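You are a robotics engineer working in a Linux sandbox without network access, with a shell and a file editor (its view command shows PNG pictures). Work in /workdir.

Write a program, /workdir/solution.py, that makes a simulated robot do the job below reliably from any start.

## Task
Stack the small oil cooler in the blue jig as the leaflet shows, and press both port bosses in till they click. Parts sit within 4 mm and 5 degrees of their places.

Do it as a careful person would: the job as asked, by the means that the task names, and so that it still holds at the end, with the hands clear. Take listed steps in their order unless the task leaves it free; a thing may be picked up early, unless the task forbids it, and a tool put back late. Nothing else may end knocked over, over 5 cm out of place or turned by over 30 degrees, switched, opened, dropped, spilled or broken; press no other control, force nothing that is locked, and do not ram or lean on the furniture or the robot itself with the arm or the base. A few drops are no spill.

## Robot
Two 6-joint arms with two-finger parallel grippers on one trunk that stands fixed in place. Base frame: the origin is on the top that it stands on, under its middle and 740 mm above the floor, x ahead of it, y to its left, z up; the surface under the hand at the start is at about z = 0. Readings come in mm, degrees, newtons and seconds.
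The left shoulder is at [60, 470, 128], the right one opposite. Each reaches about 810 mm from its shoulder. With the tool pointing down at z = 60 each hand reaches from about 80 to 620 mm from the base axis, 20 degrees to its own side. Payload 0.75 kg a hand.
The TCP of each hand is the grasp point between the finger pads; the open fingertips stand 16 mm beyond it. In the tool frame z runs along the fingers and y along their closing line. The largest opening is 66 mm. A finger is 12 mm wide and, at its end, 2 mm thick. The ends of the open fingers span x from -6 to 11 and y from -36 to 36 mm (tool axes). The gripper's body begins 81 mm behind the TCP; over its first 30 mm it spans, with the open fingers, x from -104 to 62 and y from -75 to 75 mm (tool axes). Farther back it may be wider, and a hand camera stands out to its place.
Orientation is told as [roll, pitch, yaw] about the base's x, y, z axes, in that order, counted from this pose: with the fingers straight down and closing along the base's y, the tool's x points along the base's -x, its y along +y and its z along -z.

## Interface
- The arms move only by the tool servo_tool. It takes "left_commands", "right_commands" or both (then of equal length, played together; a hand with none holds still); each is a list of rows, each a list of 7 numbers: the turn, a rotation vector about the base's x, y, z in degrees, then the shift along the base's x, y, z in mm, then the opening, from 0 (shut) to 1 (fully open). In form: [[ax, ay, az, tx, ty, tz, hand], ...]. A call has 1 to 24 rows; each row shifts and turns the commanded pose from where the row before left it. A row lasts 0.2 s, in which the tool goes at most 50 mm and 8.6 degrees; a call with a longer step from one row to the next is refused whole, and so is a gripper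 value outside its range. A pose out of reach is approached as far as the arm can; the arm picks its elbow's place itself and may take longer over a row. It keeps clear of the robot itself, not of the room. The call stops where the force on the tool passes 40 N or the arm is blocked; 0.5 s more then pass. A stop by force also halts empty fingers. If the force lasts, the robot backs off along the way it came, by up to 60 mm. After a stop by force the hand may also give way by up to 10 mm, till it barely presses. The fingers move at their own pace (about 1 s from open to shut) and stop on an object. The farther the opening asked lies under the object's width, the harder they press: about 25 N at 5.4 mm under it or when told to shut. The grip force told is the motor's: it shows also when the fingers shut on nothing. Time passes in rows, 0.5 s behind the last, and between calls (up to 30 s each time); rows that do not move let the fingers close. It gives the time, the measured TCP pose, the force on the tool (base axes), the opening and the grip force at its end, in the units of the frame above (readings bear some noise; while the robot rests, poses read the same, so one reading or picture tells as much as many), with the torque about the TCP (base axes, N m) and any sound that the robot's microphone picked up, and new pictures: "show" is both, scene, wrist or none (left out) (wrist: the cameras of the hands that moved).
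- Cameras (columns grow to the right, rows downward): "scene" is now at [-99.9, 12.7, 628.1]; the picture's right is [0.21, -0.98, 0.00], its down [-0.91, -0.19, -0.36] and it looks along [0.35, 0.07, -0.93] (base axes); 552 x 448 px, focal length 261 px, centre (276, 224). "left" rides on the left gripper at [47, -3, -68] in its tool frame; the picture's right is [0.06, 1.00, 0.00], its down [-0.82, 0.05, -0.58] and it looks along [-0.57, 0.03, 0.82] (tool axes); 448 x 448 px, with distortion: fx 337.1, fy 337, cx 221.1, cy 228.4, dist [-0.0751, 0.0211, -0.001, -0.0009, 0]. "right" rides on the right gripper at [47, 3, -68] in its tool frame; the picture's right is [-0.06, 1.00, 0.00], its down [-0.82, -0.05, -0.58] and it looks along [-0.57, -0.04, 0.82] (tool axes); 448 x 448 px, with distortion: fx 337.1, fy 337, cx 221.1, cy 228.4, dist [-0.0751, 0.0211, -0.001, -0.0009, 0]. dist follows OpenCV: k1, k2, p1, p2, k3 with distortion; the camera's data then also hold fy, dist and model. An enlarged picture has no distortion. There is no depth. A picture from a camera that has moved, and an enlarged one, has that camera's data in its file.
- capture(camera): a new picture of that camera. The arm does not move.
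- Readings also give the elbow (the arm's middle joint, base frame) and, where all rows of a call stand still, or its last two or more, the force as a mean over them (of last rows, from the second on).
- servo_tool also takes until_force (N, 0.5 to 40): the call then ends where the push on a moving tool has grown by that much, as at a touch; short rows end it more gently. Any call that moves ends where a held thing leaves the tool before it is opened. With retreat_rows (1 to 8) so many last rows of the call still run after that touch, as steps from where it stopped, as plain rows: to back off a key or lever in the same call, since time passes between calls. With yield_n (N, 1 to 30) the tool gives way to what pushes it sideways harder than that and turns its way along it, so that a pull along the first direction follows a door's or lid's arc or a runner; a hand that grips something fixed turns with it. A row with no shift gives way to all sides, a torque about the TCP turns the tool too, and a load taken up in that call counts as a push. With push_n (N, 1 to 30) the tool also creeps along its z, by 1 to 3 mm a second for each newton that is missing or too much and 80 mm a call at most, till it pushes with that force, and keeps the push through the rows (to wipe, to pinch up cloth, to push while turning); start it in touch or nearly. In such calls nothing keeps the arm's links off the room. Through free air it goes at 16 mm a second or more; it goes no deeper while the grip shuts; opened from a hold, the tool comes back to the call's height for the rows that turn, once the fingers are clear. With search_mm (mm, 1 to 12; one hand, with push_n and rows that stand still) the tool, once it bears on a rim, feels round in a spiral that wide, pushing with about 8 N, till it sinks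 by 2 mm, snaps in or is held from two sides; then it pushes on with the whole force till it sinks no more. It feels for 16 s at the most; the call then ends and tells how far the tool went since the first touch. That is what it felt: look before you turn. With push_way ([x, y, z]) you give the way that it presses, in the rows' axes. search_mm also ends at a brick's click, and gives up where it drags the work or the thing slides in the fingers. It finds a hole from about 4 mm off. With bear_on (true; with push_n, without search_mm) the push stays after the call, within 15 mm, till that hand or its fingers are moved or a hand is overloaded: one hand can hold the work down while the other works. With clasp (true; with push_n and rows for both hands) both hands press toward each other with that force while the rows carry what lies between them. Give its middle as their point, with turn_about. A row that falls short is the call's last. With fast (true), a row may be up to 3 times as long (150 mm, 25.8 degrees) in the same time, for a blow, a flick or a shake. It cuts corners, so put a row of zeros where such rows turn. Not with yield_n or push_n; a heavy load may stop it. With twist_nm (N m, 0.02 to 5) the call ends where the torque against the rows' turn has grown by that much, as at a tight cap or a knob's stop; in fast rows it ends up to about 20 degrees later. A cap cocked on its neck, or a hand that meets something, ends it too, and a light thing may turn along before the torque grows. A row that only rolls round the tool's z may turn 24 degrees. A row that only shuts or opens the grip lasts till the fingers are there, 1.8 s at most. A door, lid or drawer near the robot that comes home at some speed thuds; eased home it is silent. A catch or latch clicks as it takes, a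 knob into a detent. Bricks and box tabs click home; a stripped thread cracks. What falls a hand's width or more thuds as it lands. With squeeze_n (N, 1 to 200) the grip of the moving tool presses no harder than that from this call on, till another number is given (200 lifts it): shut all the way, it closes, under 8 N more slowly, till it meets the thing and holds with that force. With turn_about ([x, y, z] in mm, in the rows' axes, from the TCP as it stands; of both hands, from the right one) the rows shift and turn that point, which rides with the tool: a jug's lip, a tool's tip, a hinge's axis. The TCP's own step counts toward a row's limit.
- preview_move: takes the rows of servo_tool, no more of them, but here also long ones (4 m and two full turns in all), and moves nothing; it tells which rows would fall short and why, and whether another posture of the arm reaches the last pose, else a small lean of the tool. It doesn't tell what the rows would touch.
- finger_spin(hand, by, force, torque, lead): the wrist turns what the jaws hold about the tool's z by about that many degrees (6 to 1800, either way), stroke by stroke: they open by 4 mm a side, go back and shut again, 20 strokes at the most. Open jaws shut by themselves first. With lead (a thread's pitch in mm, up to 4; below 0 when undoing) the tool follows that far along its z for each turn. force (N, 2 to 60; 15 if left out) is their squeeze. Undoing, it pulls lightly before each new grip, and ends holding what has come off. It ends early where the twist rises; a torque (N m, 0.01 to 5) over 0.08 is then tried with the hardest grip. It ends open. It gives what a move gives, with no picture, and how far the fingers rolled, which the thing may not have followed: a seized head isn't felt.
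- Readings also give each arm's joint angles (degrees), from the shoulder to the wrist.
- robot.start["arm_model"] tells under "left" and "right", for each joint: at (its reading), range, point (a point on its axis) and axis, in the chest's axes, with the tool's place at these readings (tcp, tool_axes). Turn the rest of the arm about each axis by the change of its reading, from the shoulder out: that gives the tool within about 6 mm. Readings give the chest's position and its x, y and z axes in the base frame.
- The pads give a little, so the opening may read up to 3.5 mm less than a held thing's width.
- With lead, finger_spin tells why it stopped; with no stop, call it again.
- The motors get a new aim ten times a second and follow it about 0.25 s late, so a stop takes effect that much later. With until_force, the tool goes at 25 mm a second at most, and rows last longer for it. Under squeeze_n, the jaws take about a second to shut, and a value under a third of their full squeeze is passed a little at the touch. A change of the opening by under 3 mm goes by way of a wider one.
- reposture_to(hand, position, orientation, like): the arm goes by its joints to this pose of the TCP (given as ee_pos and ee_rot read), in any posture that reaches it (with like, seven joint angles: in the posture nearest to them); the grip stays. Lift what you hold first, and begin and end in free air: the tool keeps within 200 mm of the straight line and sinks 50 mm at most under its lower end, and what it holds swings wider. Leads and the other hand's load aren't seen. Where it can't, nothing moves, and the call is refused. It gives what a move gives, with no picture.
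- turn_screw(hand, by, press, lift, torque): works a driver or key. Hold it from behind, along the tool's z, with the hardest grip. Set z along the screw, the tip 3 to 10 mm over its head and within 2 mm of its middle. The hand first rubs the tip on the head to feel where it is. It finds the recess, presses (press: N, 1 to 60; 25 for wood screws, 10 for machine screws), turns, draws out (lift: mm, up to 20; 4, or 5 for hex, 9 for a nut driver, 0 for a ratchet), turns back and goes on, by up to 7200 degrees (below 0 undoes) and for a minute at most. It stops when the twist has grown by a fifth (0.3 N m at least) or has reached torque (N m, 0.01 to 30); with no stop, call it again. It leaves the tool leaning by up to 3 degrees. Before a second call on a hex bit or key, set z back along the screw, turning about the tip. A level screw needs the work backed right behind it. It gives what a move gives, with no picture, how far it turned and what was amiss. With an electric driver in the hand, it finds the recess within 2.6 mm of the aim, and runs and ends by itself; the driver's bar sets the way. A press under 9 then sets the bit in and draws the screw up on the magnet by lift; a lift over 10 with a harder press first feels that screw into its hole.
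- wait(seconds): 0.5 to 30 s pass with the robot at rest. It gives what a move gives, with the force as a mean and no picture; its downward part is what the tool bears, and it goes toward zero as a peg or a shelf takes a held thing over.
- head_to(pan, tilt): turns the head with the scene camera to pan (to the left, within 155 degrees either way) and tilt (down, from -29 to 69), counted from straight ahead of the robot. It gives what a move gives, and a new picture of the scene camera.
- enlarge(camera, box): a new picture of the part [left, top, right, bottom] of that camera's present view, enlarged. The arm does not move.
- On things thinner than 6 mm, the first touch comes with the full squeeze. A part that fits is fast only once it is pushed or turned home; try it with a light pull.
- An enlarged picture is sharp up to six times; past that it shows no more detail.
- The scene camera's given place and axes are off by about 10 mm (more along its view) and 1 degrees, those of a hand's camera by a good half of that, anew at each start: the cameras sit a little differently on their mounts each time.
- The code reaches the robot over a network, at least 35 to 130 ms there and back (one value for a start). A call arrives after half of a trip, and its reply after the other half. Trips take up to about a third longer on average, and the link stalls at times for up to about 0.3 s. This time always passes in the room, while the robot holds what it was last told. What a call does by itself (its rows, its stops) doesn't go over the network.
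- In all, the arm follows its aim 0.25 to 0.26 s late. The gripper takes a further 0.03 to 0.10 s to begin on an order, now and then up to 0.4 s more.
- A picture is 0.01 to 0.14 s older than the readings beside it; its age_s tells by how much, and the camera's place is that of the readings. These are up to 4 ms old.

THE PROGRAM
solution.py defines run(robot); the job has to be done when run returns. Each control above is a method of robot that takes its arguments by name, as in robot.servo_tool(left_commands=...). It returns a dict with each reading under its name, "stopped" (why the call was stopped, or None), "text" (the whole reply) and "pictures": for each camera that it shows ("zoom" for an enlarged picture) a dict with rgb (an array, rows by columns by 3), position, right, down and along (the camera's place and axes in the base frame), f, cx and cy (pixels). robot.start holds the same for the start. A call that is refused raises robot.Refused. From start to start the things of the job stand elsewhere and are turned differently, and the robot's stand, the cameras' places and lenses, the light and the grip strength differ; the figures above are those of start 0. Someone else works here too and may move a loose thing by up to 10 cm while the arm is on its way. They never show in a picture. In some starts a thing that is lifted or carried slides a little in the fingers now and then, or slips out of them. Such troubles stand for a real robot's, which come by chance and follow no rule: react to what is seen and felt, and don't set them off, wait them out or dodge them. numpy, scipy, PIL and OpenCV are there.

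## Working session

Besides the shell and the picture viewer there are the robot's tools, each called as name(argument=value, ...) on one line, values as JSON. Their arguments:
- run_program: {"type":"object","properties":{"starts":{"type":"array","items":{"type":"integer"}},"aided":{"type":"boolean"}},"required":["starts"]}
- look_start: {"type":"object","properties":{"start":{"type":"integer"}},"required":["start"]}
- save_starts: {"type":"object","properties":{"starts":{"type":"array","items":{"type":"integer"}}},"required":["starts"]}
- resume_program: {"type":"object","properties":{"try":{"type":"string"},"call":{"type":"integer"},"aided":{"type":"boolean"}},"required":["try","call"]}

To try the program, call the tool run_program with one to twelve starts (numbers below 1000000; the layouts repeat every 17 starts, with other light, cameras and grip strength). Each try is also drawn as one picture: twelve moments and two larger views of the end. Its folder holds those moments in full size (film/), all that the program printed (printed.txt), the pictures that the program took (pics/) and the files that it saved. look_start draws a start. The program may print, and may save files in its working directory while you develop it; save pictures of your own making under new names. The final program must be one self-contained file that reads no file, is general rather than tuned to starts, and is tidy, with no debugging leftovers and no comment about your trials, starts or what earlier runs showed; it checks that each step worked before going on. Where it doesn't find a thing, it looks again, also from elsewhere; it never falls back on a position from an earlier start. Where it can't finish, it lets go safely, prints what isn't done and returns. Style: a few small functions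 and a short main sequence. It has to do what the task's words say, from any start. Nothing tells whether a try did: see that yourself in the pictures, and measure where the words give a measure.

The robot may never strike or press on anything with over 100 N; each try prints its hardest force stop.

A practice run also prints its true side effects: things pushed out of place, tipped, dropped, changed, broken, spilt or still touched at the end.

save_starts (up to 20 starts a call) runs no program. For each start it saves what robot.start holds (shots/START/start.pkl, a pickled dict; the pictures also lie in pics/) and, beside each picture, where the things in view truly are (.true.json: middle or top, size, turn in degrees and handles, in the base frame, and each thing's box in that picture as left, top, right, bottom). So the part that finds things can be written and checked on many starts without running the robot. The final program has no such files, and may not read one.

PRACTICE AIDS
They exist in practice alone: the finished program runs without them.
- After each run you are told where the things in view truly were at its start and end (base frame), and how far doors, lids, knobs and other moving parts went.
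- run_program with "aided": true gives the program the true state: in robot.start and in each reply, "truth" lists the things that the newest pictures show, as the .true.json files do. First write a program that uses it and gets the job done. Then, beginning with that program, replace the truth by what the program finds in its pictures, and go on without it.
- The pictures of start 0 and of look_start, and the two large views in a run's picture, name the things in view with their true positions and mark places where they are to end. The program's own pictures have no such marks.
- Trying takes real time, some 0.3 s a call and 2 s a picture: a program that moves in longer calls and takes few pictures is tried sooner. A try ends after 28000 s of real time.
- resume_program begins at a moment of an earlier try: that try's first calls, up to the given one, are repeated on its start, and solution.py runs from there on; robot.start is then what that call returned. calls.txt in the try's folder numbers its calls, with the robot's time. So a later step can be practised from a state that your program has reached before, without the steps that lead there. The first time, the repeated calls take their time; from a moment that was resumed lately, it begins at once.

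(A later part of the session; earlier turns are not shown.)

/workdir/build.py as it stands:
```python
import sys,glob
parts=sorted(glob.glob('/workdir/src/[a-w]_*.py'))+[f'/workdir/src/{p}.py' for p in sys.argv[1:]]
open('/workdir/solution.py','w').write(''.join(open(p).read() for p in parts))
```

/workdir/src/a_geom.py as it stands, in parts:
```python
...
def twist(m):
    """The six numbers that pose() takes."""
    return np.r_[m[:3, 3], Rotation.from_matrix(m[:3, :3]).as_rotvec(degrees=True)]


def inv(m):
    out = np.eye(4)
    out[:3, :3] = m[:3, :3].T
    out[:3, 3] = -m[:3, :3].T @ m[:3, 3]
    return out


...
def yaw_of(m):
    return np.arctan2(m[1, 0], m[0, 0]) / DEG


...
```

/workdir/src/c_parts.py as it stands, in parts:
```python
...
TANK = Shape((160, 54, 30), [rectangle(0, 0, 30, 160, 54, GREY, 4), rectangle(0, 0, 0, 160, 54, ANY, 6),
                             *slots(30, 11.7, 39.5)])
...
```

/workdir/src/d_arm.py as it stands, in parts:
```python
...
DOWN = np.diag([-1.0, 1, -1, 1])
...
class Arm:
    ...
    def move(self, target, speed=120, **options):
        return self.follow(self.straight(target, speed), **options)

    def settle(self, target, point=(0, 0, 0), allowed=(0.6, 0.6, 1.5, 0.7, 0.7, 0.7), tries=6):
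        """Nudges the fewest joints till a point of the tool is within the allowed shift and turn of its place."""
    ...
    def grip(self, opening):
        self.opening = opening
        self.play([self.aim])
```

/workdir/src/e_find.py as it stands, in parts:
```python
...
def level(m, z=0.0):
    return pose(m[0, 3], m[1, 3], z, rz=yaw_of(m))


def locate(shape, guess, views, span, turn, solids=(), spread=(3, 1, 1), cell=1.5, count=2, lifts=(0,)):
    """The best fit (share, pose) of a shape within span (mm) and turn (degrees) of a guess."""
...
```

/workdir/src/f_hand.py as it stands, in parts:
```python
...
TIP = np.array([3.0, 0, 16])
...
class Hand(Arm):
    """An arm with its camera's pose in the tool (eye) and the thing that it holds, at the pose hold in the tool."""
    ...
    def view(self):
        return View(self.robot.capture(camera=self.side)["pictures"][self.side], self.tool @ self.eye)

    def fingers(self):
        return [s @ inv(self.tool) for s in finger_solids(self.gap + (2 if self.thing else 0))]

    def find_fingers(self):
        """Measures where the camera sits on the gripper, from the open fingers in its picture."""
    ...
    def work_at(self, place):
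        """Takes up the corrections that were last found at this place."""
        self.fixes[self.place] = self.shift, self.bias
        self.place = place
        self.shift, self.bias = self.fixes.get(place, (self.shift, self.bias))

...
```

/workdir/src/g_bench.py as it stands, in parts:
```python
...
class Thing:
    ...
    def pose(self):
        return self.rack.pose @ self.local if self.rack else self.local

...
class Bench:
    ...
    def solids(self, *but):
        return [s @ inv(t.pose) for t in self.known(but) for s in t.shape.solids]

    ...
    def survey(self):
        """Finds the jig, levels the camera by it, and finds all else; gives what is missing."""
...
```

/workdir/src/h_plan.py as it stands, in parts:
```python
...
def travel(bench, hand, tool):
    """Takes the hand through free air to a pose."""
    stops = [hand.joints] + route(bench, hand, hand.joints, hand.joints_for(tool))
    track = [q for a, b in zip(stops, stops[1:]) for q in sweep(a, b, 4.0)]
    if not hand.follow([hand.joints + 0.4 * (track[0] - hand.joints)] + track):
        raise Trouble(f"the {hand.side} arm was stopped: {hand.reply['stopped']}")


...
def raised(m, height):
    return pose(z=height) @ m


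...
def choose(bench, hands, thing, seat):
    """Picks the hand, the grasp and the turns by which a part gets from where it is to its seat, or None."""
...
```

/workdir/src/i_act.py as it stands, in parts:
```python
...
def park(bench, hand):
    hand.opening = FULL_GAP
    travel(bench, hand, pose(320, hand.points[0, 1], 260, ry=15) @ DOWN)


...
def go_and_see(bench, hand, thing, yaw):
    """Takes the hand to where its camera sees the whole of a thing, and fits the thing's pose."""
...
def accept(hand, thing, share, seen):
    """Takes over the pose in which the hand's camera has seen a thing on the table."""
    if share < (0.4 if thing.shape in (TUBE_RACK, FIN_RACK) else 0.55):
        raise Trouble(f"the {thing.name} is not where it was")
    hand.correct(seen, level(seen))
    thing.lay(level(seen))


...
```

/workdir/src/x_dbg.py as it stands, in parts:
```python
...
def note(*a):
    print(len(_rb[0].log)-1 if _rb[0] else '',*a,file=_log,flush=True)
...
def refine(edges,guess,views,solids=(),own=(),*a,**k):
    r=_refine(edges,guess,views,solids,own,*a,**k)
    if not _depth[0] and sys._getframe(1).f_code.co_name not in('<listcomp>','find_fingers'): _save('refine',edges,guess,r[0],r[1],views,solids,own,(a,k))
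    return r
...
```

```bash
cd /workdir; cat src/h_plan.py src/i_act.py src/j_main.py src/x_dbg.py; cat fits.py
```

```text
# ---------------------------------------------------------------- choosing grasps and routes

GRIP_HEIGHT = {TANK: 14, HEADER: 4, COVER: 14, BOSS: 13, TUBE: 102, PLATE: 102, FIN: 68}
PITCHES = (0, 10, 20, 30, 40, -10, -20)


def clearance(points, obstacles):
    planes = np.array(obstacles)
    return (planes[..., :3] @ points.T + planes[..., 3:]).max(1).min()


def leeway(hand, joints):
    """Degrees to the nearest joint limit; a stretched elbow and a straight wrist count as limits."""
    return min((joints - hand.limits[0]).min(), (hand.limits[1] - joints).min(), joints[2] - 32, joints[4] - 15)


def posture(hand, tool):
    """The joint angles for a pose, or None where it is not well in reach."""
    try:
        joints = hand.joints_for(tool)
    except Trouble:
        return None
    return joints if leeway(hand, joints) > 6 else None


def sweep(start, end, step):
    return list(np.linspace(start, end, int(abs((end - start) / (1, 1, 1.3, 1.8, 1.8, 1.8)).max() / step) + 2)[1:])


def route(bench, hand, start, goal):
    """Postures to pass on the way between two others, chosen to keep hand and load clear of everything."""
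    side = np.sign(hand.points[0, 1])
    vias = [[]]
    for x, y, z in ((220, 260, 310), (120, 230, 290), (280, 380, 330)):
        via = posture(hand, pose(x, side * y, z) @ DOWN)
        vias.append([np.r_[via[:3], (start + goal)[3] / 2, via[4], (start + goal)[5] / 2]])
    points, obstacles = hand.outside(), bench.obstacles()

    def worth(via):
        stops = [start, *via, goal]
        track = [q for a, b in zip(stops, stops[1:]) for q in sweep(a, b, 2.5)]
        room = [clearance(apply(hand.tool_at(q), points), obstacles) for q in track]
        return min(min(room), 25) - 0.1 * len(track)

    return max(vias, key=worth) + [goal]


def travel(bench, hand, tool):
    """Takes the hand through free air to a pose."""
    stops = [hand.joints] + route(bench, hand, hand.joints, hand.joints_for(tool))
    track = [q for a, b in zip(stops, stops[1:]) for q in sweep(a, b, 4.0)]
    if not hand.follow([hand.joints + 0.4 * (track[0] - hand.joints)] + track):
        raise Trouble(f"the {hand.side} arm was stopped: {hand.reply['stopped']}")


def robot_allows(hand, postures):
    """Asks the robot whether it would go through these postures without meeting itself."""
    aims = [hand.aim] + [hand.forward(q)[0] for q in postures]
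    rows = [hand.row(offset(a, b)) for a, b in zip(aims, aims[1:])]
    return "would fall short" not in hand.robot.preview_move(**{hand.side + "_commands": rows})["text"]


def raised(m, height):
    return pose(z=height) @ m


def carry_height(bench, thing):
    """A height for a part's underside that clears all but the leaflet."""
    return max(t.pose[2, 3] + t.shape.size[2] for t in bench.known([thing, bench.leaflet])) + 14


def stations(bench, hand, thing, place, grasp, height, obstacles):
    """For each turn in which the part looks the same at this place: (cost, turn, posture above, posture there)."""
    found = []
    for turn in range(0, 360, 20 if thing.shape is BOSS else 180):
        tool = place @ pose(rz=turn) @ grasp
        room = clearance(apply(tool, hand_points(thing.shape.size[1] + 12)[8:]), obstacles)
        low = posture(hand, tool) if room > 4 else None
        high = posture(hand, raised(tool, height - place[2, 3])) if low is not None else None
        if high is not None:
            tight = max(0, 20 - min(leeway(hand, low), leeway(hand, high)))
            found.append((2 * max(0, 20 - room) + tight + abs(low[5]) / 30, turn, high, low))
    return sorted(found, key=lambda station: station[0])[:4]


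def choose(bench, hands, thing, seat):
    """Picks the hand, the grasp and the turns by which a part gets from where it is to its seat, or None."""
    height = max(carry_height(bench, thing), seat[2, 3] + 20)
    obstacles = ROBOT + [t.box() for t in bench.known([thing, bench.jig]) if t.shape not in (thing.shape, TUBE, PLATE, FIN)
                         or thing.shape.size[2] < 40]
    ways = []
    for hand, pitch in itertools.product(hands, PITCHES):
        grasp = pose(z=GRIP_HEIGHT[thing.shape], ry=-pitch) @ DOWN @ pose(*-TIP)
        starts = stations(bench, hand, thing, thing.pose, grasp, height, obstacles)
        ends = stations(bench, hand, thing, seat, grasp, height, ROBOT) if starts else []
        ways += [(abs(pitch) * 0.6 + a[0] + b[0], hand, grasp, a, b) for a in starts for b in ends]
    for _, hand, grasp, (_, turn, *start), (_, end_turn, *end) in sorted(ways, key=lambda way: way[0])[:60]:
        around = [hand.joints_for(pose(x, y, -8) @ hand.tool_at(start[1]), start[1]) for x, y in ((12, 0), (0, 12), (-12, 0), (0, -12))]
        path = sweep(hand.joints, start[0], 30) + around + [start[0]] + route(bench, hand, start[0], end[0]) + [end[1]]
        if robot_allows(hand, path):
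            thing.local = thing.local @ pose(rz=turn)
            return hand, grasp, end_turn, height
    return None


# ---------------------------------------------------------------- looking, picking and placing

def park(bench, hand):
    hand.opening = FULL_GAP
    travel(bench, hand, pose(320, hand.points[0, 1], 260, ry=15) @ DOWN)


def stand_back(bench, hand):
    """Takes the hand out of the head camera's view of the jig."""
    travel(bench, hand, pose(230, 0.62 * hand.points[0, 1], 300, rz=yaw_of(hand.tool @ DOWN)) @ DOWN)


def go_and_see(bench, hand, thing, yaw):
    """Takes the hand to where its camera sees the whole of a thing, and fits the thing's pose."""
    shape = bench.outline(thing)
    middle = apply(thing.pose, (0, 0, shape.edges[:, 2].mean()))
    distance = 2.3 + shape.size[0] / 400
    for pitch, farther in itertools.product((-10, -25, 0, -40, 15), (0, 0.6)):
        sight = hand.eye[:3, 3] + (distance + farther) * (TIP - hand.eye[:3, 3])
        tool = pose(*middle, rz=yaw) @ pose(ry=-pitch) @ DOWN @ pose(*-sight)
        joints = posture(hand, tool)
        if (joints is not None and clearance(apply(tool, hand.outside()), bench.obstacles()) > 25
                and robot_allows(hand, sweep(hand.joints, joints, 30))):
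            travel(bench, hand, tool)
            return locate(shape, thing.pose, [hand.view()], 30, 7, hand.fingers() + bench.solids(thing), (8, 3, 3),
                          lifts=(-12, 0, 12))
    raise Trouble(f"no view of the {thing.name}")


def accept(hand, thing, share, seen):
    """Takes over the pose in which the hand's camera has seen a thing on the table."""
    if share < (0.4 if thing.shape in (TUBE_RACK, FIN_RACK) else 0.55):
        raise Trouble(f"the {thing.name} is not where it was")
    hand.correct(seen, level(seen))
    thing.lay(level(seen))


def learn_jig(bench, hand):
    """Ties the hand's readings to the jig's place."""
    hand.work_at(bench.jig)
    yaw = yaw_of(bench.jig.pose @ pose(rz=0 if (bench.jig.pose[1, 0] < 0) == (hand.side == "left") else 180))
    share, seen = go_and_see(bench, hand, bench.jig, yaw)
    if share < 0.45:
        raise Trouble(f"the {hand.side} hand does not see the jig")
    hand.correct(seen, bench.jig.pose)


def pick(bench, hand, thing, grasp, height):
    base = thing.rack or thing
    hand.work_at(base)
    hand.opening = FULL_GAP
    accept(hand, base, *go_and_see(bench, hand, base, yaw_of(thing.pose)))
    shape = bench.outline(base)
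    travel(bench, hand, raised(thing.pose @ grasp, height - thing.pose[2, 3] if not thing.rack else 50))
    hand.move(raised(thing.pose @ grasp, 22 + thing.shape.size[2] - GRIP_HEIGHT[thing.shape]))
    accept(hand, base, *locate(shape, base.pose, [hand.view()], 10, 3, hand.fingers() + bench.solids(base), (4, 1, 1), 1.0))
    tool = thing.pose @ grasp
    hand.opening = min(FULL_GAP, thing.shape.size[1] + 16)
    hand.move(raised(tool, 6 + thing.shape.size[2] - GRIP_HEIGHT[thing.shape]), 60)
    hand.settle(raised(tool, 6 + thing.shape.size[2] - GRIP_HEIGHT[thing.shape]), TIP, (1.2, 1.2, 3, 1, 1, 1))
    hand.move(tool, 50)
    hand.settle(tool, TIP, (0.9, 0.9, 1.2, 0.7, 0.7, 0.7))
    before = thing.pose
    hand.grip(0)
    dbg(hand, 'gripped')
    if abs(hand.gap - thing.shape.size[1] + 1) > 4:
        raise Trouble(f"the fingers missed the {thing.name}")
    hand.thing, hand.hold = thing, inv(hand.tool) @ before
    thing.lay(None)
    track = hand.straight(raised(hand.tool, 30), 50)
    hand.follow(track + hand.straight(raised(hand.tool, height - before[2, 3]), 150, track[-1]))
    dbg(hand, 'lifted')


def see_held(bench, hand):
    """Measures how the part sits in the fingers."""
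    shape = hand.thing.shape
    seen, share, _ = refine(BODY.get(shape, shape.edges), hand.tool @ hand.hold, [hand.view()], hand.fingers(), shape.solids,
                            (2, 1, 2, 1, 2, 1), blur=2.5)
    if share > 0.4:
        hand.hold = inv(hand.tool) @ seen
    return share


def see_from_head(bench, hand):
    """Corrects the hand's place by where the head camera sees the held part; gives the size of the correction."""
    shape, guess = hand.thing.shape, hand.tool @ hand.hold
    view = bench.zoom(apply(guess, shape.corners + np.sign(shape.corners - (0, 0, 1)) * 15))
    seen, share, _ = refine(BODY.get(shape, shape.edges), guess, [view], hand.fingers() + bench.solids(), shape.solids,
                            (3, 3, 1, 0.5, 0.7, 0.7), blur=2.5)
    if share > 0.4:
        hand.correct(guess, seen)
    return np.linalg.norm((seen - guess)[:3, 3])


def place(bench, hand, seat, entry, height, drop=0):
    thing = hand.thing
    see_held(bench, hand)
    hand.work_at(bench.jig)
    travel(bench, hand, raised(seat, height - seat[2, 3]) @ inv(hand.hold))
    hover = raised(seat, entry + 6)
    hand.move(raised(hover, 6) @ inv(hand.hold))
    see_held(bench, hand)
    for _ in range(3):
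        change = see_from_head(bench, hand)
        hand.settle(hover @ inv(hand.hold), hand.hold[:3, 3])
        dbg(hand, 'hover', hover)
        if change < 1.5:
            break
    hand.move(raised(seat, drop - 1) @ inv(hand.hold), 40, free=False)
    dbg(hand, 'seated', seat)
    hand.grip(min(FULL_GAP, thing.shape.size[1] + 16))
    hand.thing = None
    thing.lay(seat)
    hand.move(raised(hand.tool, 45), 80)
    stand_back(bench, hand)
    view = bench.zoom(apply(seat, thing.shape.corners + np.sign(thing.shape.corners - (0, 0, 1)) * 15))
    share, seen = locate(thing.shape, seat, [view], 4, 2, bench.solids(thing), (1, 0.5, 0.5), 0.7)
    print(thing.name, 'placed', round(share, 2), offset(seat, seen))
    if thing.shape in (TANK, HEADER, COVER):
        thing.lay(level(seen, seat[2, 3]))


def fit_in(bench, hands, thing, seat, entry, drop=0):
    way = choose(bench, hands, thing, seat)
    if not way:
        raise Trouble(f"no hand can take the {thing.name} to its place")
    hand, grasp, turn, height = way
    print(thing.name, hand.side, twist(grasp @ DOWN)[4].round(), turn, height)
    for other in hands:
        if other is not hand and other.place:
            park(bench, other)
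            other.work_at(None)
    if bench.jig not in hand.fixes and hand.place is not bench.jig:
        learn_jig(bench, hand)
    pick(bench, hand, thing, grasp, height)
    place(bench, hand, seat @ pose(rz=turn), entry, height, drop)


def bar(shape, x):
    length, width, height = shape.size
    return np.vstack([uprights(length, width, 1, height - 1), rectangle(0, 0, 0, length - 1, width - 1, ANY, 1.5), shape.edges])


BODY = {shape: bar(shape, 0) for shape in (TUBE, PLATE, FIN)}


def run(robot):
    bench, hands = Bench(robot), [Hand(robot, side) for side in ("left", "right")]
    for hand in hands:
        park(bench, hand)
        print(hand.find_fingers())
    print([t.name for t in bench.survey()])
    fit_in(bench, hands, bench.tank, raised(bench.jig.pose, JIG_FLOOR), 16)
    top = level(bench.tank.pose, JIG_FLOOR)
    order = lambda places: sorted(places, key=lambda x: apply(top, (x, 0, 0))[1])
    for thing, x in zip(bench.tubes[:3], order(TUBE_SLOTS)):
        fit_in(bench, hands, thing, top @ pose(x, 0, 30 - SLOT_DEPTH), SLOT_DEPTH)
    fit_in(bench, hands, bench.plates[0], top @ pose(order(PLATE_SLOTS)[0], 0, 30 - SLOT_DEPTH), SLOT_DEPTH)
    for thing, x in zip(bench.fins[:2], order(FIN_GAPS)[1::-1]):
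        fit_in(bench, hands, thing, top @ pose(x, 0, 30), 92, 26)

# ---- development only
import sys,os,pickle,time,traceback; sys.path.insert(0,'/workdir')
from explib import Log
from dev import draw
np.set_printoptions(precision=2,suppress=True,linewidth=200)
_log=open('log.txt','w'); _n=[0]; _rb=[None]
def note(*a):
    print(len(_rb[0].log)-1 if _rb[0] else '',*a,file=_log,flush=True)
def dbg(hand,tag,want=None):
    r=hand.reply; s=hand.side
    note(tag,s,'t',r['time'],'gap',hand.gap,'F',r[s+'_wrist_force'],'stop',r['stopped'],'err',None if want is None else offset(want,hand.tool@hand.hold),'shift',hand.shift,hand.bias[3:],[v for k,v in r.items() if 'sound' in k or 'hear' in k])
os.makedirs('fits',exist_ok=True)
_refine,_locate,_scan=refine,locate,scan; _depth=[0]
def _save(kind,edges,guess,m,share,views,solids,own,extra):
    _n[0]+=1; v=views[0]; who=sys._getframe(2).f_code.co_name
    note(f'fit{_n[0]:03d}',who,round(share,2),twist(inv(guess)@m))
    pickle.dump(dict(kind=kind,who=who,edges=edges,guess=guess,m=m,share=share,solids=np.float32(solids),own=own,extra=extra,png=cv2.imencode('.png',v.rgb)[1],camera=v.camera,focal=v.focal,centre=v.centre,dist=v.dist),open(f'fits/{_n[0]:03d}.pkl','wb'))
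def refine(edges,guess,views,solids=(),own=(),*a,**k):
    r=_refine(edges,guess,views,solids,own,*a,**k)
    if not _depth[0] and sys._getframe(1).f_code.co_name not in('<listcomp>','find_fingers'): _save('refine',edges,guess,r[0],r[1],views,solids,own,(a,k))
    return r
def locate(shape,guess,views,span,turn,solids=(),*a,**k):
    _depth[0]+=1; r=_locate(shape,guess,views,span,turn,solids,*a,**k); _depth[0]-=1
    if not _depth[0]: _save('locate',shape.edges,guess,r[1],r[0],views,solids,shape.solids,(span,turn,a,k))
    return r
def scan(*a,**k):
    _depth[0]+=1; r=_scan(*a,**k); _depth[0]-=1; note('scan',a[0].size,np.sort([s for s,m in r])[::-1][:3]); return r
_run=run
def run(robot):
    _rb[0]=rb=Log(robot)
    try: _run(rb)
    except Exception: print(traceback.format_exc()[-700:])
    rb.save()
import sys
from dev import *
globals().update(load('a_geom','b_vision'))
from mont import mont
def getfit(run,n):
    d=pickle.load(open(glob.glob(f'runs/{run}*/fits/{n:03d}.pkl')[0] if '/' not in run else f'{run}/fits/{n:03d}.pkl','rb'))
    v=View(dict(rgb=cv2.imdecode(d['png'],1),f=d['focal'][0],fy=d['focal'][1],cx=d['centre'][0]+.5,cy=d['centre'][1]+.5,dist=d['dist']),d['camera']); d['view']=v; d['solids']=list(np.float64(d['solids'])); return d
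def show(d,s=1.0,m=None,edges=None,raw=False):
    m=d['m'] if m is None else m; v=d['view']; e=d['edges'] if edges is None else edges
    im=draw(v,moved(m,e)[:0 if raw else None],d['solids']+[x@inv(m) for x in d['own']],s)
    return im
if __name__=='__main__':
    raw='raw' in sys.argv; a=[x for x in sys.argv[1:] if x!='raw']; run='runs/'+a[0]; cols=int(a[1]); s=float(a[2]); ims=[]
    for n in a[3:]:
        if ':' in n: run,n=n.split(':'); run='runs/'+run
        for k in range(int(n.split('-')[0]),int(n.split('-')[-1])+1):
            d=getfit(run,k); im=show(d,s,raw=raw); cv2.putText(im,f"{k} {d['who']} {d['share']:.2f}",(4,16),0,.5,(0,255,255),1); ims.append(im)
    mont(ims,'tmp/a.png',cols)
```

View /workdir/start0/pics/000_scene.png

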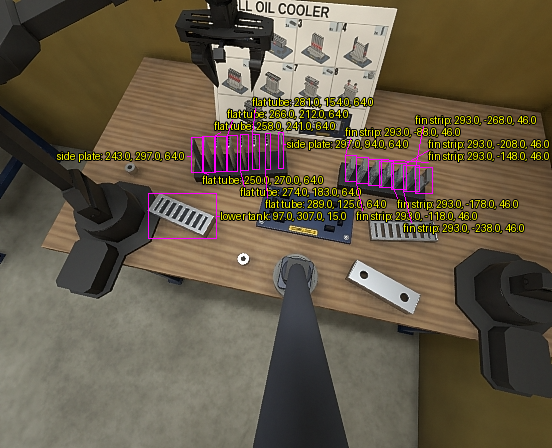

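```bash
cd /workdir; ls tmp | head -50; ls runs/012_start14 runs/012_start14/pics | head -80; cat runs/012_start14/log.txt | head -60; cat dev.py explib.py mont.py
```

```text
a.png
an1.py
an2.py
an3.py
an4.py
an5.py
an6.py
an7.py
an8.py
b.png
bl.py
bundle.pkl
bundle.py
c.png
cam1.pkl
fing.py
lf.py
sv.pkl
sv.py
runs/012_start14:
calls.txt
film
film.png
fits
log.pkl
log.txt
pics
printed.txt
solution.py

runs/012_start14/pics:
000_left.json
000_left.png
000_right.json
000_right.png
000_scene.json
000_scene.png
003_left.json
003_left.png
005_right.json
005_right.png
006_scene.json
006_scene.png
007_zoom.json
007_zoom.png
008_zoom.json
008_zoom.png
009_zoom.json
009_zoom.png
016_left.json
016_left.png
021_left.json
021_left.png
025_left.json
025_left.png
032_left.json
032_left.png
037_left.json
037_left.png
038_zoom.json
038_zoom.png
047_zoom.json
047_zoom.png
061_zoom.json
061_zoom.png
065_left.json
065_left.png
069_left.json
069_left.png
078_left.json
078_left.png
083_left.json
083_left.png
084_zoom.json
084_zoom.png
092_zoom.json
092_zoom.png
100_zoom.json
100_zoom.png
104_left.json
104_left.png
108_left.json
108_left.png
115_left.json
115_left.png
119_left.json
119_left.png
120_zoom.json
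120_zoom.png
131_zoom.json
131_zoom.png
136_left.json
136_left.png
139_left.json
139_left.png
146_left.json
146_left.png
150_left.json
150_left.png
7 scan [240. 120.  24.] [0.87 0.87 0.87]
8 fit001 survey 0.84 [ 0.13  0.44 -0.37 -0.66 -0.15 -0.06]
8 scan [426. 160. 261.] [0.92 0.65 0.57]
8 scan [160.  54.  30.] [0.87 0.86 0.75]
8 scan [160.  54.  13.] [0.92 0.81 0.78]
8 scan [153.5  47.   30.5] [0.89 0.72 0.68]
8 scan [26.5 26.5 24. ] [0.94 0.93 0.46]
8 scan [219.5  69.5  86. ] [0.61 0.61 0.53]
8 scan [250.  70. 122.] [0.65 0.49 0.44]
13 fit002 go_and_see 0.8 [-17.26  -6.11  -3.73   0.45   1.63   0.98]
17 fit003 go_and_see 0.89 [ 3.33 -0.61  2.6  -0.22  0.25  0.22]
20 fit004 pick 0.77 [-0.76 -3.17 -0.34 -0.28 -0.18  0.2 ]
24 gripped left t 49.6 gap 53.6 F [-2.1, -2.0, 3.4] stop None err None shift [12.78 -7.51 -0.09] [ 1.17 -1.22 -1.01] []
25 lifted left t 52.8 gap 53.6 F [0.1, -0.5, -3.8] stop None err None shift [12.78 -7.51 -0.09] [ 1.17 -1.22 -1.01] []
26 fit005 see_held 0.05 [ 0.89  0.4  -1.75  0.37  4.04 -0.11]
30 fit006 see_held 0.13 [-1.43 -2.96 -1.06  0.3   1.29  0.49]
31 fit007 see_from_head 0.1 [-0.34 -3.86 -0.06 -0.07 -0.03  0.55]
37 hover left t 71.0 gap 54.1 F [5.6, 19.1, 5.6] stop None err [ 4.42  0.83 -0.37  0.22 -0.16  0.51] shift [10.38 -5.81  1.95] [ 0.8  -1.48 -0.83] []
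38 fit008 see_from_head 0.11 [-0.08 -0.29  0.34 -0.01 -0.09  0.1 ]
44 hover left t 79.3 gap 54.7 F [-2.1, 18.5, 5.8] stop None err [-5.7  -1.81  1.06  0.11  0.3  -0.44] shift [10.38 -5.81  1.95] [ 0.8  -1.48 -0.83] []
45 seated left t 81.7 gap 54.4 F [-0.7, 8.0, 14.9] stop None err [-5.29 -5.97  5.62 -1.29  0.25 -0.38] shift [10.38 -5.81  1.95] [ 0.8  -1.48 -0.83] []
49 fit009 place 0.54 [-5.    0.16 -0.65 -2.4   2.12  3.54]
53 fit010 go_and_see 0.76 [-1.8  -4.78  0.53 -0.79  0.06  0.04]
56 fit011 pick 0.92 [-3.4   0.66 -0.58  0.29  1.01  0.15]
61 gripped left t 108.7 gap 34.7 F [0.4, -0.9, 0.1] stop None err None shift [ 15.1  -11.94   3.2 ] [-0.02 -0.69  0.1 ] []
62 lifted left t 111.9 gap 34.7 F [1.6, -2.1, -0.5] stop None err None shift [ 15.1  -11.94   3.2 ] [-0.02 -0.69  0.1 ] []
63 fit012 see_held 0.77 [ 2.01 -1.54 -0.15 -0.88  1.14  0.03]
67 fit013 see_held 0.77 [ 0.49 -0.23 -0.03 -0.2  -0.18 -0.13]
68 fit014 see_from_head 0.4 [-2.13 -4.39 -0.37  0.06 -0.84  0.51]
74 hover left t 128.9 gap 34.7 F [0.5, -0.7, 0.0] stop None err [-1.   -0.7   0.65 -0.51 -0.09  0.34] shift [ 4.1  -0.18 -0.6 ] [ 0.51 -2.37 -0.23] []
75 fit015 see_from_head 0.47 [-0.1  -0.24  0.07 -0.15 -0.19  0.67]
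76 hover left t 130.2 gap 34.7 F [0.4, 0.3, -0.9] stop None err [-0.32  0.04  0.41 -0.58 -0.59  0.25] shift [ 2.77  0.66 -1.01] [ 0.03 -2.62  0.75] []
77 seated left t 132.6 gap 34.7 F [0.3, 0.0, 12.9] stop None err [ -0.73 -10.58  25.84  -3.05  -0.68  -0.61] shift [ 2.77  0.66 -1.01] [ 0.03 -2.62  0.75] []
81 fit016 place 0.05 [-1.49 -1.03 -0.   -0.01  0.    0.  ]
85 fit017 go_and_see 0.79 [ 6.74 -8.13  1.57 -1.15 -1.2   1.03]
88 fit018 pick 0.91 [-2.13  3.71  1.46  1.32  0.72  0.07]
92 gripped left t 157.2 gap 34.3 F [0.9, -1.0, 0.3] stop None err None shift [17.33 -6.3   1.47] [ 0.11 -1.62  0.76] []
93 lifted left t 160.3 gap 34.3 F [-0.3, 0.2, -3.6] stop None err None shift [17.33 -6.3   1.47] [ 0.11 -1.62  0.76] []
94 fit019 see_held 0.81 [ 2.39 -0.76 -0.8  -0.19  0.99 -0.07]
97 fit020 see_held 0.83 [ 0.44 -0.17  0.03 -0.1  -0.37 -0.06]
98 fit021 see_from_head 0.46 [ 0.13 -0.73  0.17 -0.   -0.14  1.89]
103 hover left t 173.1 gap 34.3 F [1.3, -2.4, 1.4] stop None err [ 0.12 -0.   -0.79 -0.26 -0.26  0.24] shift [-2.7   0.79 -1.21] [-1.85 -3.07  3.68] []
104 seated left t 175.4 gap 34.7 F [-1.7, -0.5, 13.2] stop None err [ -2.08 -11.5   27.41  -3.3   -0.47  -0.48] shift [-2.7   0.79 -1.21] [-1.85 -3.07  3.68] []
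108 fit022 place 0.06 [-3.49  0.12 -0.01 -0.01 -0.    0.  ]
112 fit023 go_and_see 0.74 [  1.12 -10.58  -0.21  -1.72  -0.33   0.38]
115 fit024 pick 0.91 [-2.83  4.61  2.11  1.92  0.71 -0.11]
119 gripped left t 199.1 gap 34.6 F [1.2, -2.2, 0.3] stop None err None shift [20.74 -7.55  1.26] [ 0.05 -2.03  1.  ] []
120 lifted left t 202.3 gap 34.6 F [1.4, -2.0, 0.3] stop None err None shift [20.74 -7.55  1.26] [ 0.05 -2.03  1.  ] []
121 fit025 see_held 0.8 [ 2.52 -0.57 -0.82 -0.03  0.81 -0.05]
124 fit026 see_held 0.79 [ 0.3  -0.13 -0.08 -0.09 -0.11 -0.09]
125 fit027 see_from_head 0.41 [ 0.7  -0.23  0.2  -0.15 -0.25  2.06]
130 hover left t 215.0 gap 34.6 F [0.1, -1.7, -0.5] stop None err [ 0.19  0.2   0.46 -0.69 -0.09 -0.06] shift [-7.42  0.89 -1.62] [-3.69 -3.67  6.81] []
131 seated left t 217.6 gap 34.5 F [-1.2, 0.1, 16.3] stop None err [ -1.59 -10.84  29.43  -3.3   -0.7   -0.38] shift [-7.42  0.89 -1.62] [-3.69 -3.67  6.81] []
135 fit028 place 0.06 [ 3.59  0.97  0.    0.01  0.   -0.  ]
140 fit029 go_and_see 0.65 [  9.38  -6.29 -12.88   1.98  -3.26   3.75]
import json,glob,os,pickle,numpy as np,cv2
np.set_printoptions(precision=2,suppress=True,linewidth=200)
def loadpic(f):
    d=json.load(open(f[:-4]+'.json')); d['rgb']=cv2.imread(f)[:,:,::-1].copy(); d['file']=f; return d
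def pics(run): return sorted(glob.glob(run+'/pics/*.png'))
def load(*names):
    g={}
    for n in names: exec(compile(open(f'/workdir/src/{n}.py').read(),f'/workdir/src/{n}.py','exec'),g)
    return {k:v for k,v in g.items() if not k.startswith('__')}
def draw(view,edges,solids=(),s=2,col=(0,255,0),im=None):
    if im is None: im=cv2.resize(view.rgb[:,:,::-1],None,fx=s,fy=s,interpolation=cv2.INTER_CUBIC)
    e,p,n=view.sight(edges,solids)
    for u in p: cv2.circle(im,tuple(np.int32(((u+.5)*s-.5)*16)),12,col,-1,cv2.LINE_AA,4)
    return im
def rectify(view,m,z,hx,hy,s=6):
    X,Y=np.meshgrid(-hx+np.arange(2*hx*s)/s,hy-np.arange(2*hy*s)/s)
    P=np.stack([X,Y,X*0+z],-1)@m[:3,:3].T+m[:3,3]
    u=view.project(P).astype('f4'); im=cv2.remap(view.rgb[:,:,::-1],u,None,cv2.INTER_CUBIC)
    for k in range(-hx//10*10,hx,10):
        cv2.line(im,((k+hx)*s,0),((k+hx)*s,8),(0,255,0)); cv2.putText(im,str(k),((k+hx)*s-8,20),0,.35,(0,255,0))
    for k in range(-hy//10*10,hy,10):
        cv2.line(im,(0,(hy-k)*s),(8,(hy-k)*s),(0,255,0)); cv2.putText(im,str(k),(10,(hy-k)*s+4),0,.35,(0,255,0))
    return im
def pnp(view,P,U):
    K=np.array([[view.focal[0],0,view.centre[0]],[0,view.focal[1],view.centre[1]],[0,0,1]])
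    ok,r,t=cv2.solvePnP(np.float64(P),np.float64(U),K,view.dist,flags=cv2.SOLVEPNP_SQPNP)
    m=np.eye(4); m[:3,:3]=cv2.Rodrigues(r)[0]; m[:3,3]=t.ravel(); return view.camera@m
import numpy as np, json, pickle, time
from scipy.spatial.transform import Rotation as Rot
R0=np.diag([-1.,1,-1])
def rpy(r,p,y): return Rot.from_euler('xyz',[r,p,y],degrees=True).as_matrix()@R0
class Log:
    def __init__(s,robot):
        s.robot=robot; s.log=[('start',{},s.strip(robot.start))]; s.last=robot.start; s.Refused=robot.Refused; s.start=robot.start
    def strip(s,r):
        r=dict(r)
        if 'pictures' in r: r['pictures']={c:{k:v for k,v in p.items() if k!='rgb'} for c,p in r['pictures'].items()}
        return r
    def __getattr__(s,name):
        def f(**kw):
            t=time.time()
            r=getattr(s.robot,name)(**kw)
            q=s.strip(r); q['real']=time.time()-t
            s.log.append((name,kw,q))
            if 'left_ee_pos' in r: s.last=r
            return r
        return f
    def save(s): pickle.dump(s.log,open('log.pkl','wb'))
class Arm:
    def __init__(s,rb,side):
        s.rb=rb; s.side=side; s.p,s.R=s.read(); s.g=1
    def read(s):
        r=s.rb.last
        return np.array(r[s.side+'_ee_pos']), rpy(*r[s.side+'_ee_rot'])
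    def go(s,p=None,R=None,g=None,step=30,hold=1,**kw):
        p=s.p if p is None else np.array(p,float); R=s.R if R is None else R; g=s.g if g is None else g
        d=p-s.p; w=Rot.from_matrix(R@s.R.T).as_rotvec(degrees=True)
        n=int(max(1,np.ceil(np.linalg.norm(d)/step),np.ceil(np.linalg.norm(w)/8)))
        rows=[[*map(float,w/n),*map(float,d/n),g]]*n+[[0,0,0,0,0,0,g]]*hold
        for i in range(0,len(rows),24):
            r=s.rb.servo_tool(**{s.side+'_commands':rows[i:i+24]},**kw)
            if r['stopped']: print('STOP',r['stopped']); break
        s.p,s.R,s.g=p,R,g
        return r
    def show(s,tag=''):
        p,R=s.read(); r=s.rb.last
        print(tag,s.side,'cmd',s.p.round(1),'err',(p-s.p).round(1),Rot.from_matrix(R@s.R.T).as_rotvec(degrees=True).round(1),'F',r[s.side+'_wrist_force'],'q',r[s.side+'_joint angles'],'gap',r[s.side+'_finger_gap'])
import sys,cv2,numpy as np,os
def mont(files,out,cols=3,scale=1.0,label=True):
    ims=[]
    for f in files:
        im=cv2.imread(f) if isinstance(f,str) else f
        im=cv2.resize(im,None,fx=scale,fy=scale,interpolation=cv2.INTER_CUBIC if scale>1 else cv2.INTER_AREA)
        if label and isinstance(f,str): cv2.putText(im,os.path.basename(f)[:-4],(4,16),0,0.5,(0,255,255),1)
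        ims.append(im)
    h=max(i.shape[0] for i in ims); w=max(i.shape[1] for i in ims)
    ims=[cv2.copyMakeBorder(i,0,h-i.shape[0],0,w-i.shape[1],0) for i in ims]
    while len(ims)%cols: ims.append(ims[0]*0)
    cv2.imwrite(out,np.vstack([np.hstack(ims[i:i+cols]) for i in range(0,len(ims),cols)]))
if __name__=='__main__':
    mont(sys.argv[4:],sys.argv[1],int(sys.argv[2]),float(sys.argv[3]))
```

```bash
cd /workdir; cat tmp/lf.py; ls runs/00[2-5]*/pics | head -120 | tr '\n' ' '
```

```text
import sys,time; sys.path.insert(0,'/workdir')
from dev import *
globals().update(load('a_geom','b_vision','c_parts','e_find'))
from scipy.optimize import least_squares
res=pickle.load(open('tmp/sv.pkl','rb'))
def plane(ms):
    P=np.array([m[:3,3] for m in ms]); A=np.c_[np.ones(len(P)),P[:,:2]]
    c=np.linalg.solve(A.T@A+np.diag([0,1,1])*4e4,A.T@P[:,2]); return inv(pose(0,0,c[0],c[2]/DEG,-c[1]/DEG,0))
for run in sorted(glob.glob('runs/00[67]_*'),key=lambda r:int(r.split('start')[1])):
    n=int(run.split('start')[1]); v=View(loadpic(run+'/pics/002_scene.png'))
    C=plane([res[n][k] for k in('jig','tank','head','cover')]); v.camera=C@v.camera
    L=v.lab[...,0]; ch=np.hypot(v.lab[...,1],v.lab[...,2])
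    mk=np.uint8((L>np.percentile(L[:200],93)*.8)&(ch<45)); mk[200:]=0
    c=max(cv2.findContours(mk,0,1)[0],key=cv2.contourArea); h=cv2.convexHull(c); q=cv2.approxPolyDP(h,6,True)[:,0].astype(float)
    if len(q)!=4 or q[:,1].min()<2: print(n,'-',len(q),q.ravel()); continue
    q=q[np.argsort(q[:,1])]; q=np.r_[q[:2][np.argsort(q[:2,0])],q[2:][np.argsort(q[2:,0])]]
    def f(p):
        m=pose(p[0],p[1],0,0,0,p[2])@pose(rx=-p[3]); return (v.project(apply(m,[[-p[4]/2,0,p[5]],[p[4]/2,0,p[5]],[-p[4]/2,0,0],[p[4]/2,0,0]]))-q).ravel()
    r=least_squares(f,[400,0,-90,20,350,260]); print(n,r.x,round(r.cost,1),{k:(C@m)[:2,3].round() for k,m in res[n].items() if k in('jig','b1','b2')})
runs/002_start1/pics: 000_left.json 000_left.png 000_right.json 000_right.png 000_scene.json 000_scene.png  runs/003_start1/pics: 000_left.json 000_left.png 000_right.json 000_right.png 000_scene.json 000_scene.png 001_left.json 001_left.png 001_right.json 001_right.png 001_scene.json 001_scene.png 002_scene.json 002_scene.png 003_zoom.json 003_zoom.png 004_zoom.json 004_zoom.png 005_zoom.json 005_zoom.png 006_zoom.json 006_zoom.png 007_zoom.json 007_zoom.png 008_scene.json 008_scene.png 009_zoom.json 009_zoom.png 010_zoom.json 010_zoom.png 011_zoom.json 011_zoom.png 012_zoom.json 012_zoom.png 013_zoom.json 013_zoom.png 014_zoom.json 014_zoom.png  runs/004_start1/pics: 000_left.json 000_left.png 000_right.json 000_right.png 000_scene.json 000_scene.png 007_left.json 007_left.png 012_left.json 012_left.png 016_left.json 016_left.png 021_left.json 021_left.png 025_left.json 025_left.png 030_left.json 030_left.png 035_left.json 035_left.png 039_left.json 039_left.png 044_left.json 044_left.png 048_left.json 048_left.png 053_left.json 053_left.png 058_left.json 058_left.png 062_left.json 062_left.png 067_left.json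 067_left.png 071_left.json 071_left.png 076_left.json 076_left.png 081_left.json 081_left.png 085_left.json 085_left.png 090_left.json 090_left.png 094_left.json 094_left.png 099_left.json 099_left.png 104_left.json 104_left.png 108_left.json 108_left.png 113_left.json 113_left.png 117_left.json 117_left.png  runs/005_start1/pics: 000_left.json 000_left.png 000_right.json 000_right.png 000_scene.json 000_scene.png 003_scene.json 003_scene.png 004_zoom.json 004_zoom.png 005_left.json 005_left.png 006_left.json 
```

```bash
cd /workdir; python3 fits.py 012_start14 3 1.0 4-8 12-15; cat runs/012_start14/calls.txt | sed -n 18,50p | cut -c1-150
```

```text
18 39.7 s servo_tool
19 42.2 s servo_tool
20 42.3 s capture
21 44.3 s servo_tool
22 46.5 s servo_tool
23 47.9 s servo_tool
24 49.6 s servo_tool
25 52.8 s servo_tool
26 52.8 s capture
27 58.5 s servo_tool
28 60.2 s servo_tool
29 62.6 s servo_tool
30 62.6 s capture
31 62.7 s enlarge
32 64.2 s servo_tool
33 65.5 s servo_tool
34 66.9 s servo_tool
35 68.3 s servo_tool
36 69.7 s servo_tool
37 71.0 s servo_tool
38 71.1 s enlarge
39 72.5 s servo_tool
40 73.9 s servo_tool
41 75.2 s servo_tool
42 76.6 s servo_tool
43 78.0 s servo_tool
44 79.3 s servo_tool
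45 81.7 s servo_tool
46 84.0 s servo_tool
47 86.1 s servo_tool
48 90.9 s servo_tool
49 91.0 s enlarge
50 91.3 s preview_move
```

View /workdir/tmp/a.png

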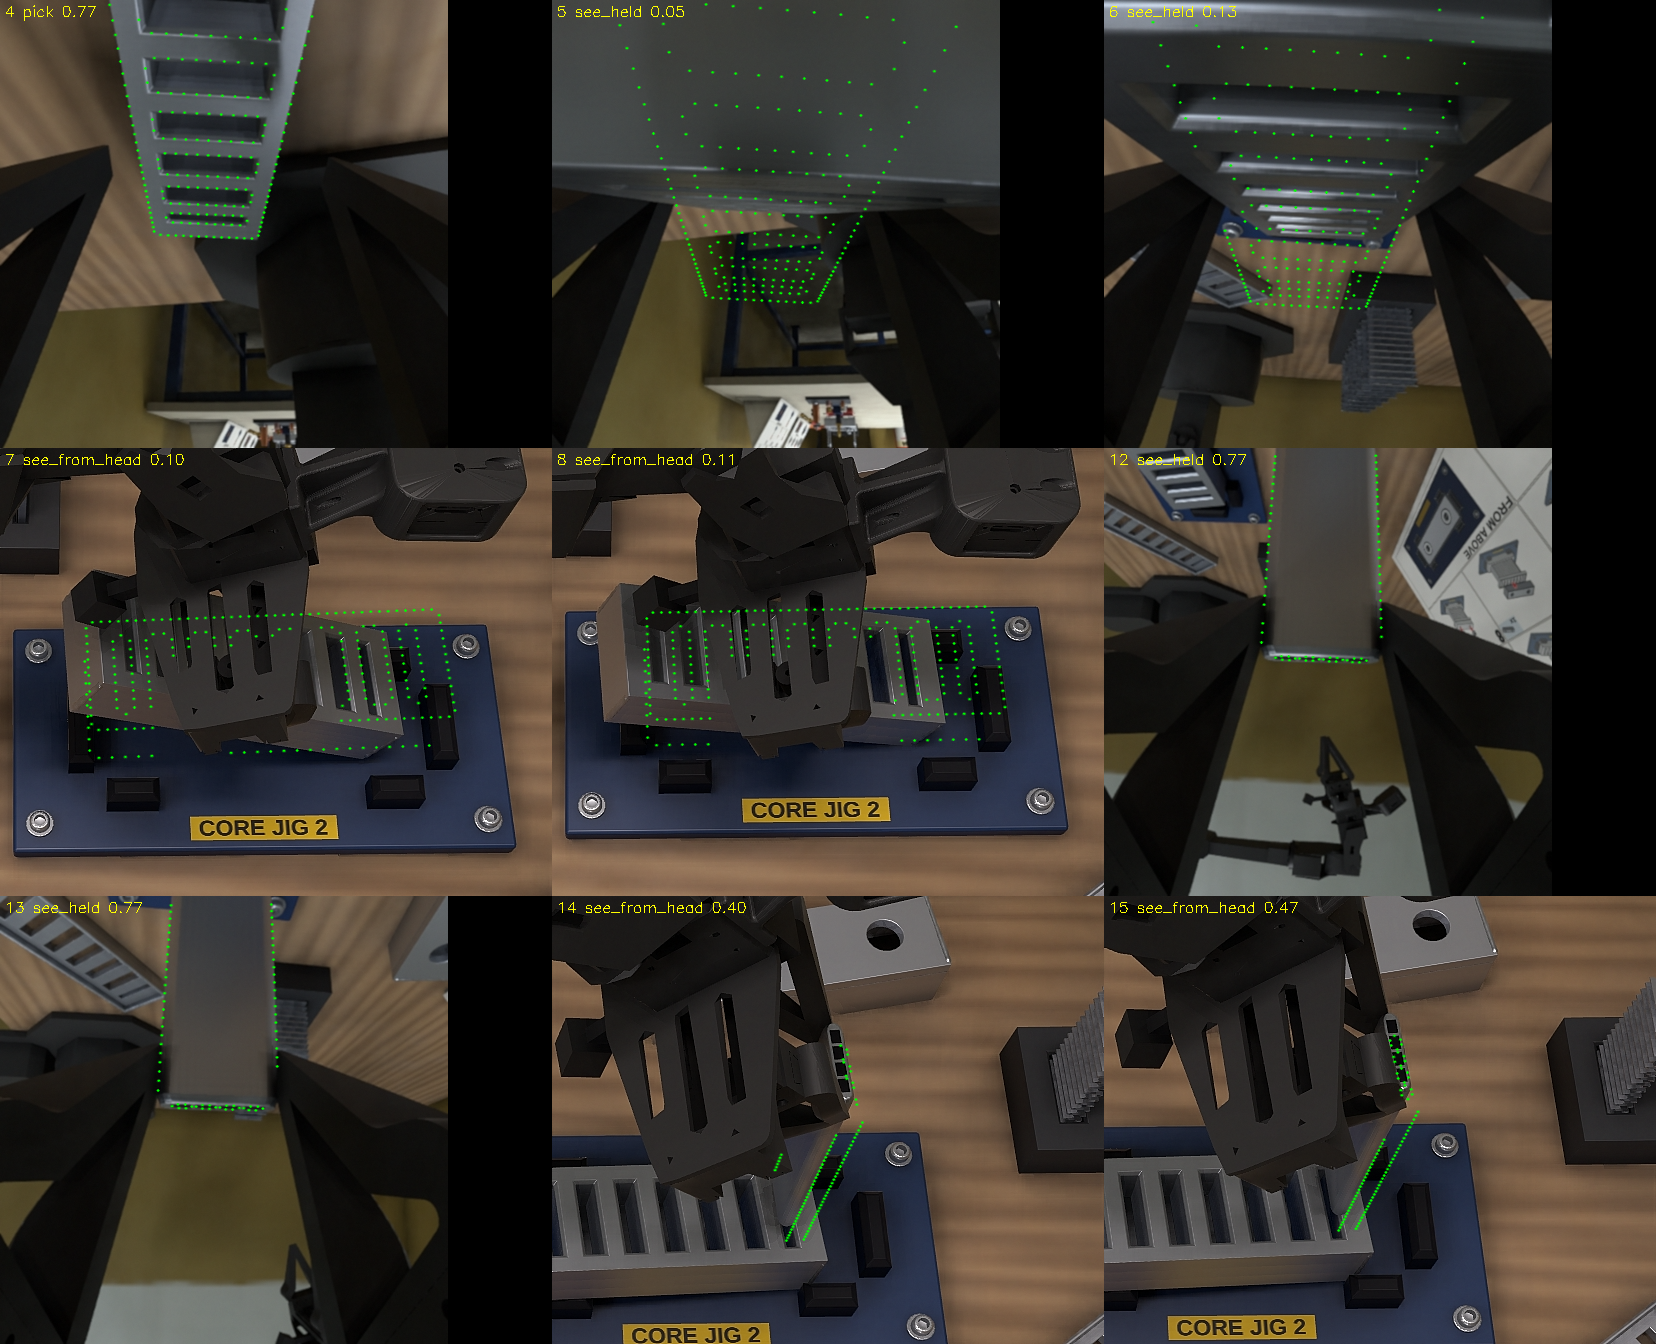

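```bash
cd /workdir; cat > src/x_exp.py <<'EOF'

def run(robot):
    bench, hands = Bench(robot), [Hand(robot, side) for side in ("left", "right")]
    for hand in hands:
        park(bench, hand); hand.find_fingers()
    print([t.name for t in bench.survey()])
    hand=hands[0]; thing=bench.tank
    way=choose(bench,hands[:1],thing,raised(bench.jig.pose,8))
    hand.work_at(thing)
    accept(hand, thing, *go_and_see(bench, hand, thing, yaw_of(thing.pose)))
    def pitch_now():
        v=hand.view(); best=(0,0,0)
        for a in range(-40,41,5):
            g=hand.tool@hand.hold@pose(off,0,gz)@pose(ry=a)@pose(-off,0,-gz)
            m,s,_=refine(TANK.edges,g,[v],hand.fingers(),TANK.solids,(4,2,3,1,4,2),blur=2.5)
            if s>best[0]: best=(s,m)
        return round(best[0],2),twist(inv(hand.tool@hand.hold)@best[1]), 'world pitch',twist(inv(level(best[1]))@best[1])[3:5]
    for pitch,gz,off in ((10,24,0),(10,14,0),(10,5,0),(10,24,6),(10,24,-6),(10,5,6),(25,24,0),(25,5,0)):
        grasp=pose(off,0,gz,ry=-pitch)@DOWN@pose(*-TIP)
        travel(bench,hand,raised(thing.pose@grasp,52-gz))
        accept(hand, thing, *locate(TANK, thing.pose, [hand.view()], 14, 5, hand.fingers() + bench.solids(thing), (4, 1, 1), 1.0))
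        tool=thing.pose@grasp
        hand.move(raised(tool,36-gz),60); hand.settle(raised(tool,36-gz),TIP,(1.2,1.2,3,1,1,1))
        hand.move(tool,50); hand.settle(tool,TIP,(.9,.9,1.2,.7,.7,.7))
        hand.grip(0); hand.thing,hand.hold=thing,inv(hand.tool)@thing.pose
        print(pitch,gz,off,'gap',hand.gap,hand.reply['left_grip_force'],'closed',*pitch_now())
        hand.move(raised(tool,35),50); print('  lifted',*pitch_now(),hand.reply['left_wrist_force'])
        hand.note(robot.wait(seconds=4)); print('  waited',*pitch_now())
        hand.move(tool,30,free=False); hand.grip(66); hand.thing=None; hand.move(raised(tool,45),60)
EOF
python3 build.py x_exp x_dbg
```

```text
(no output)
```

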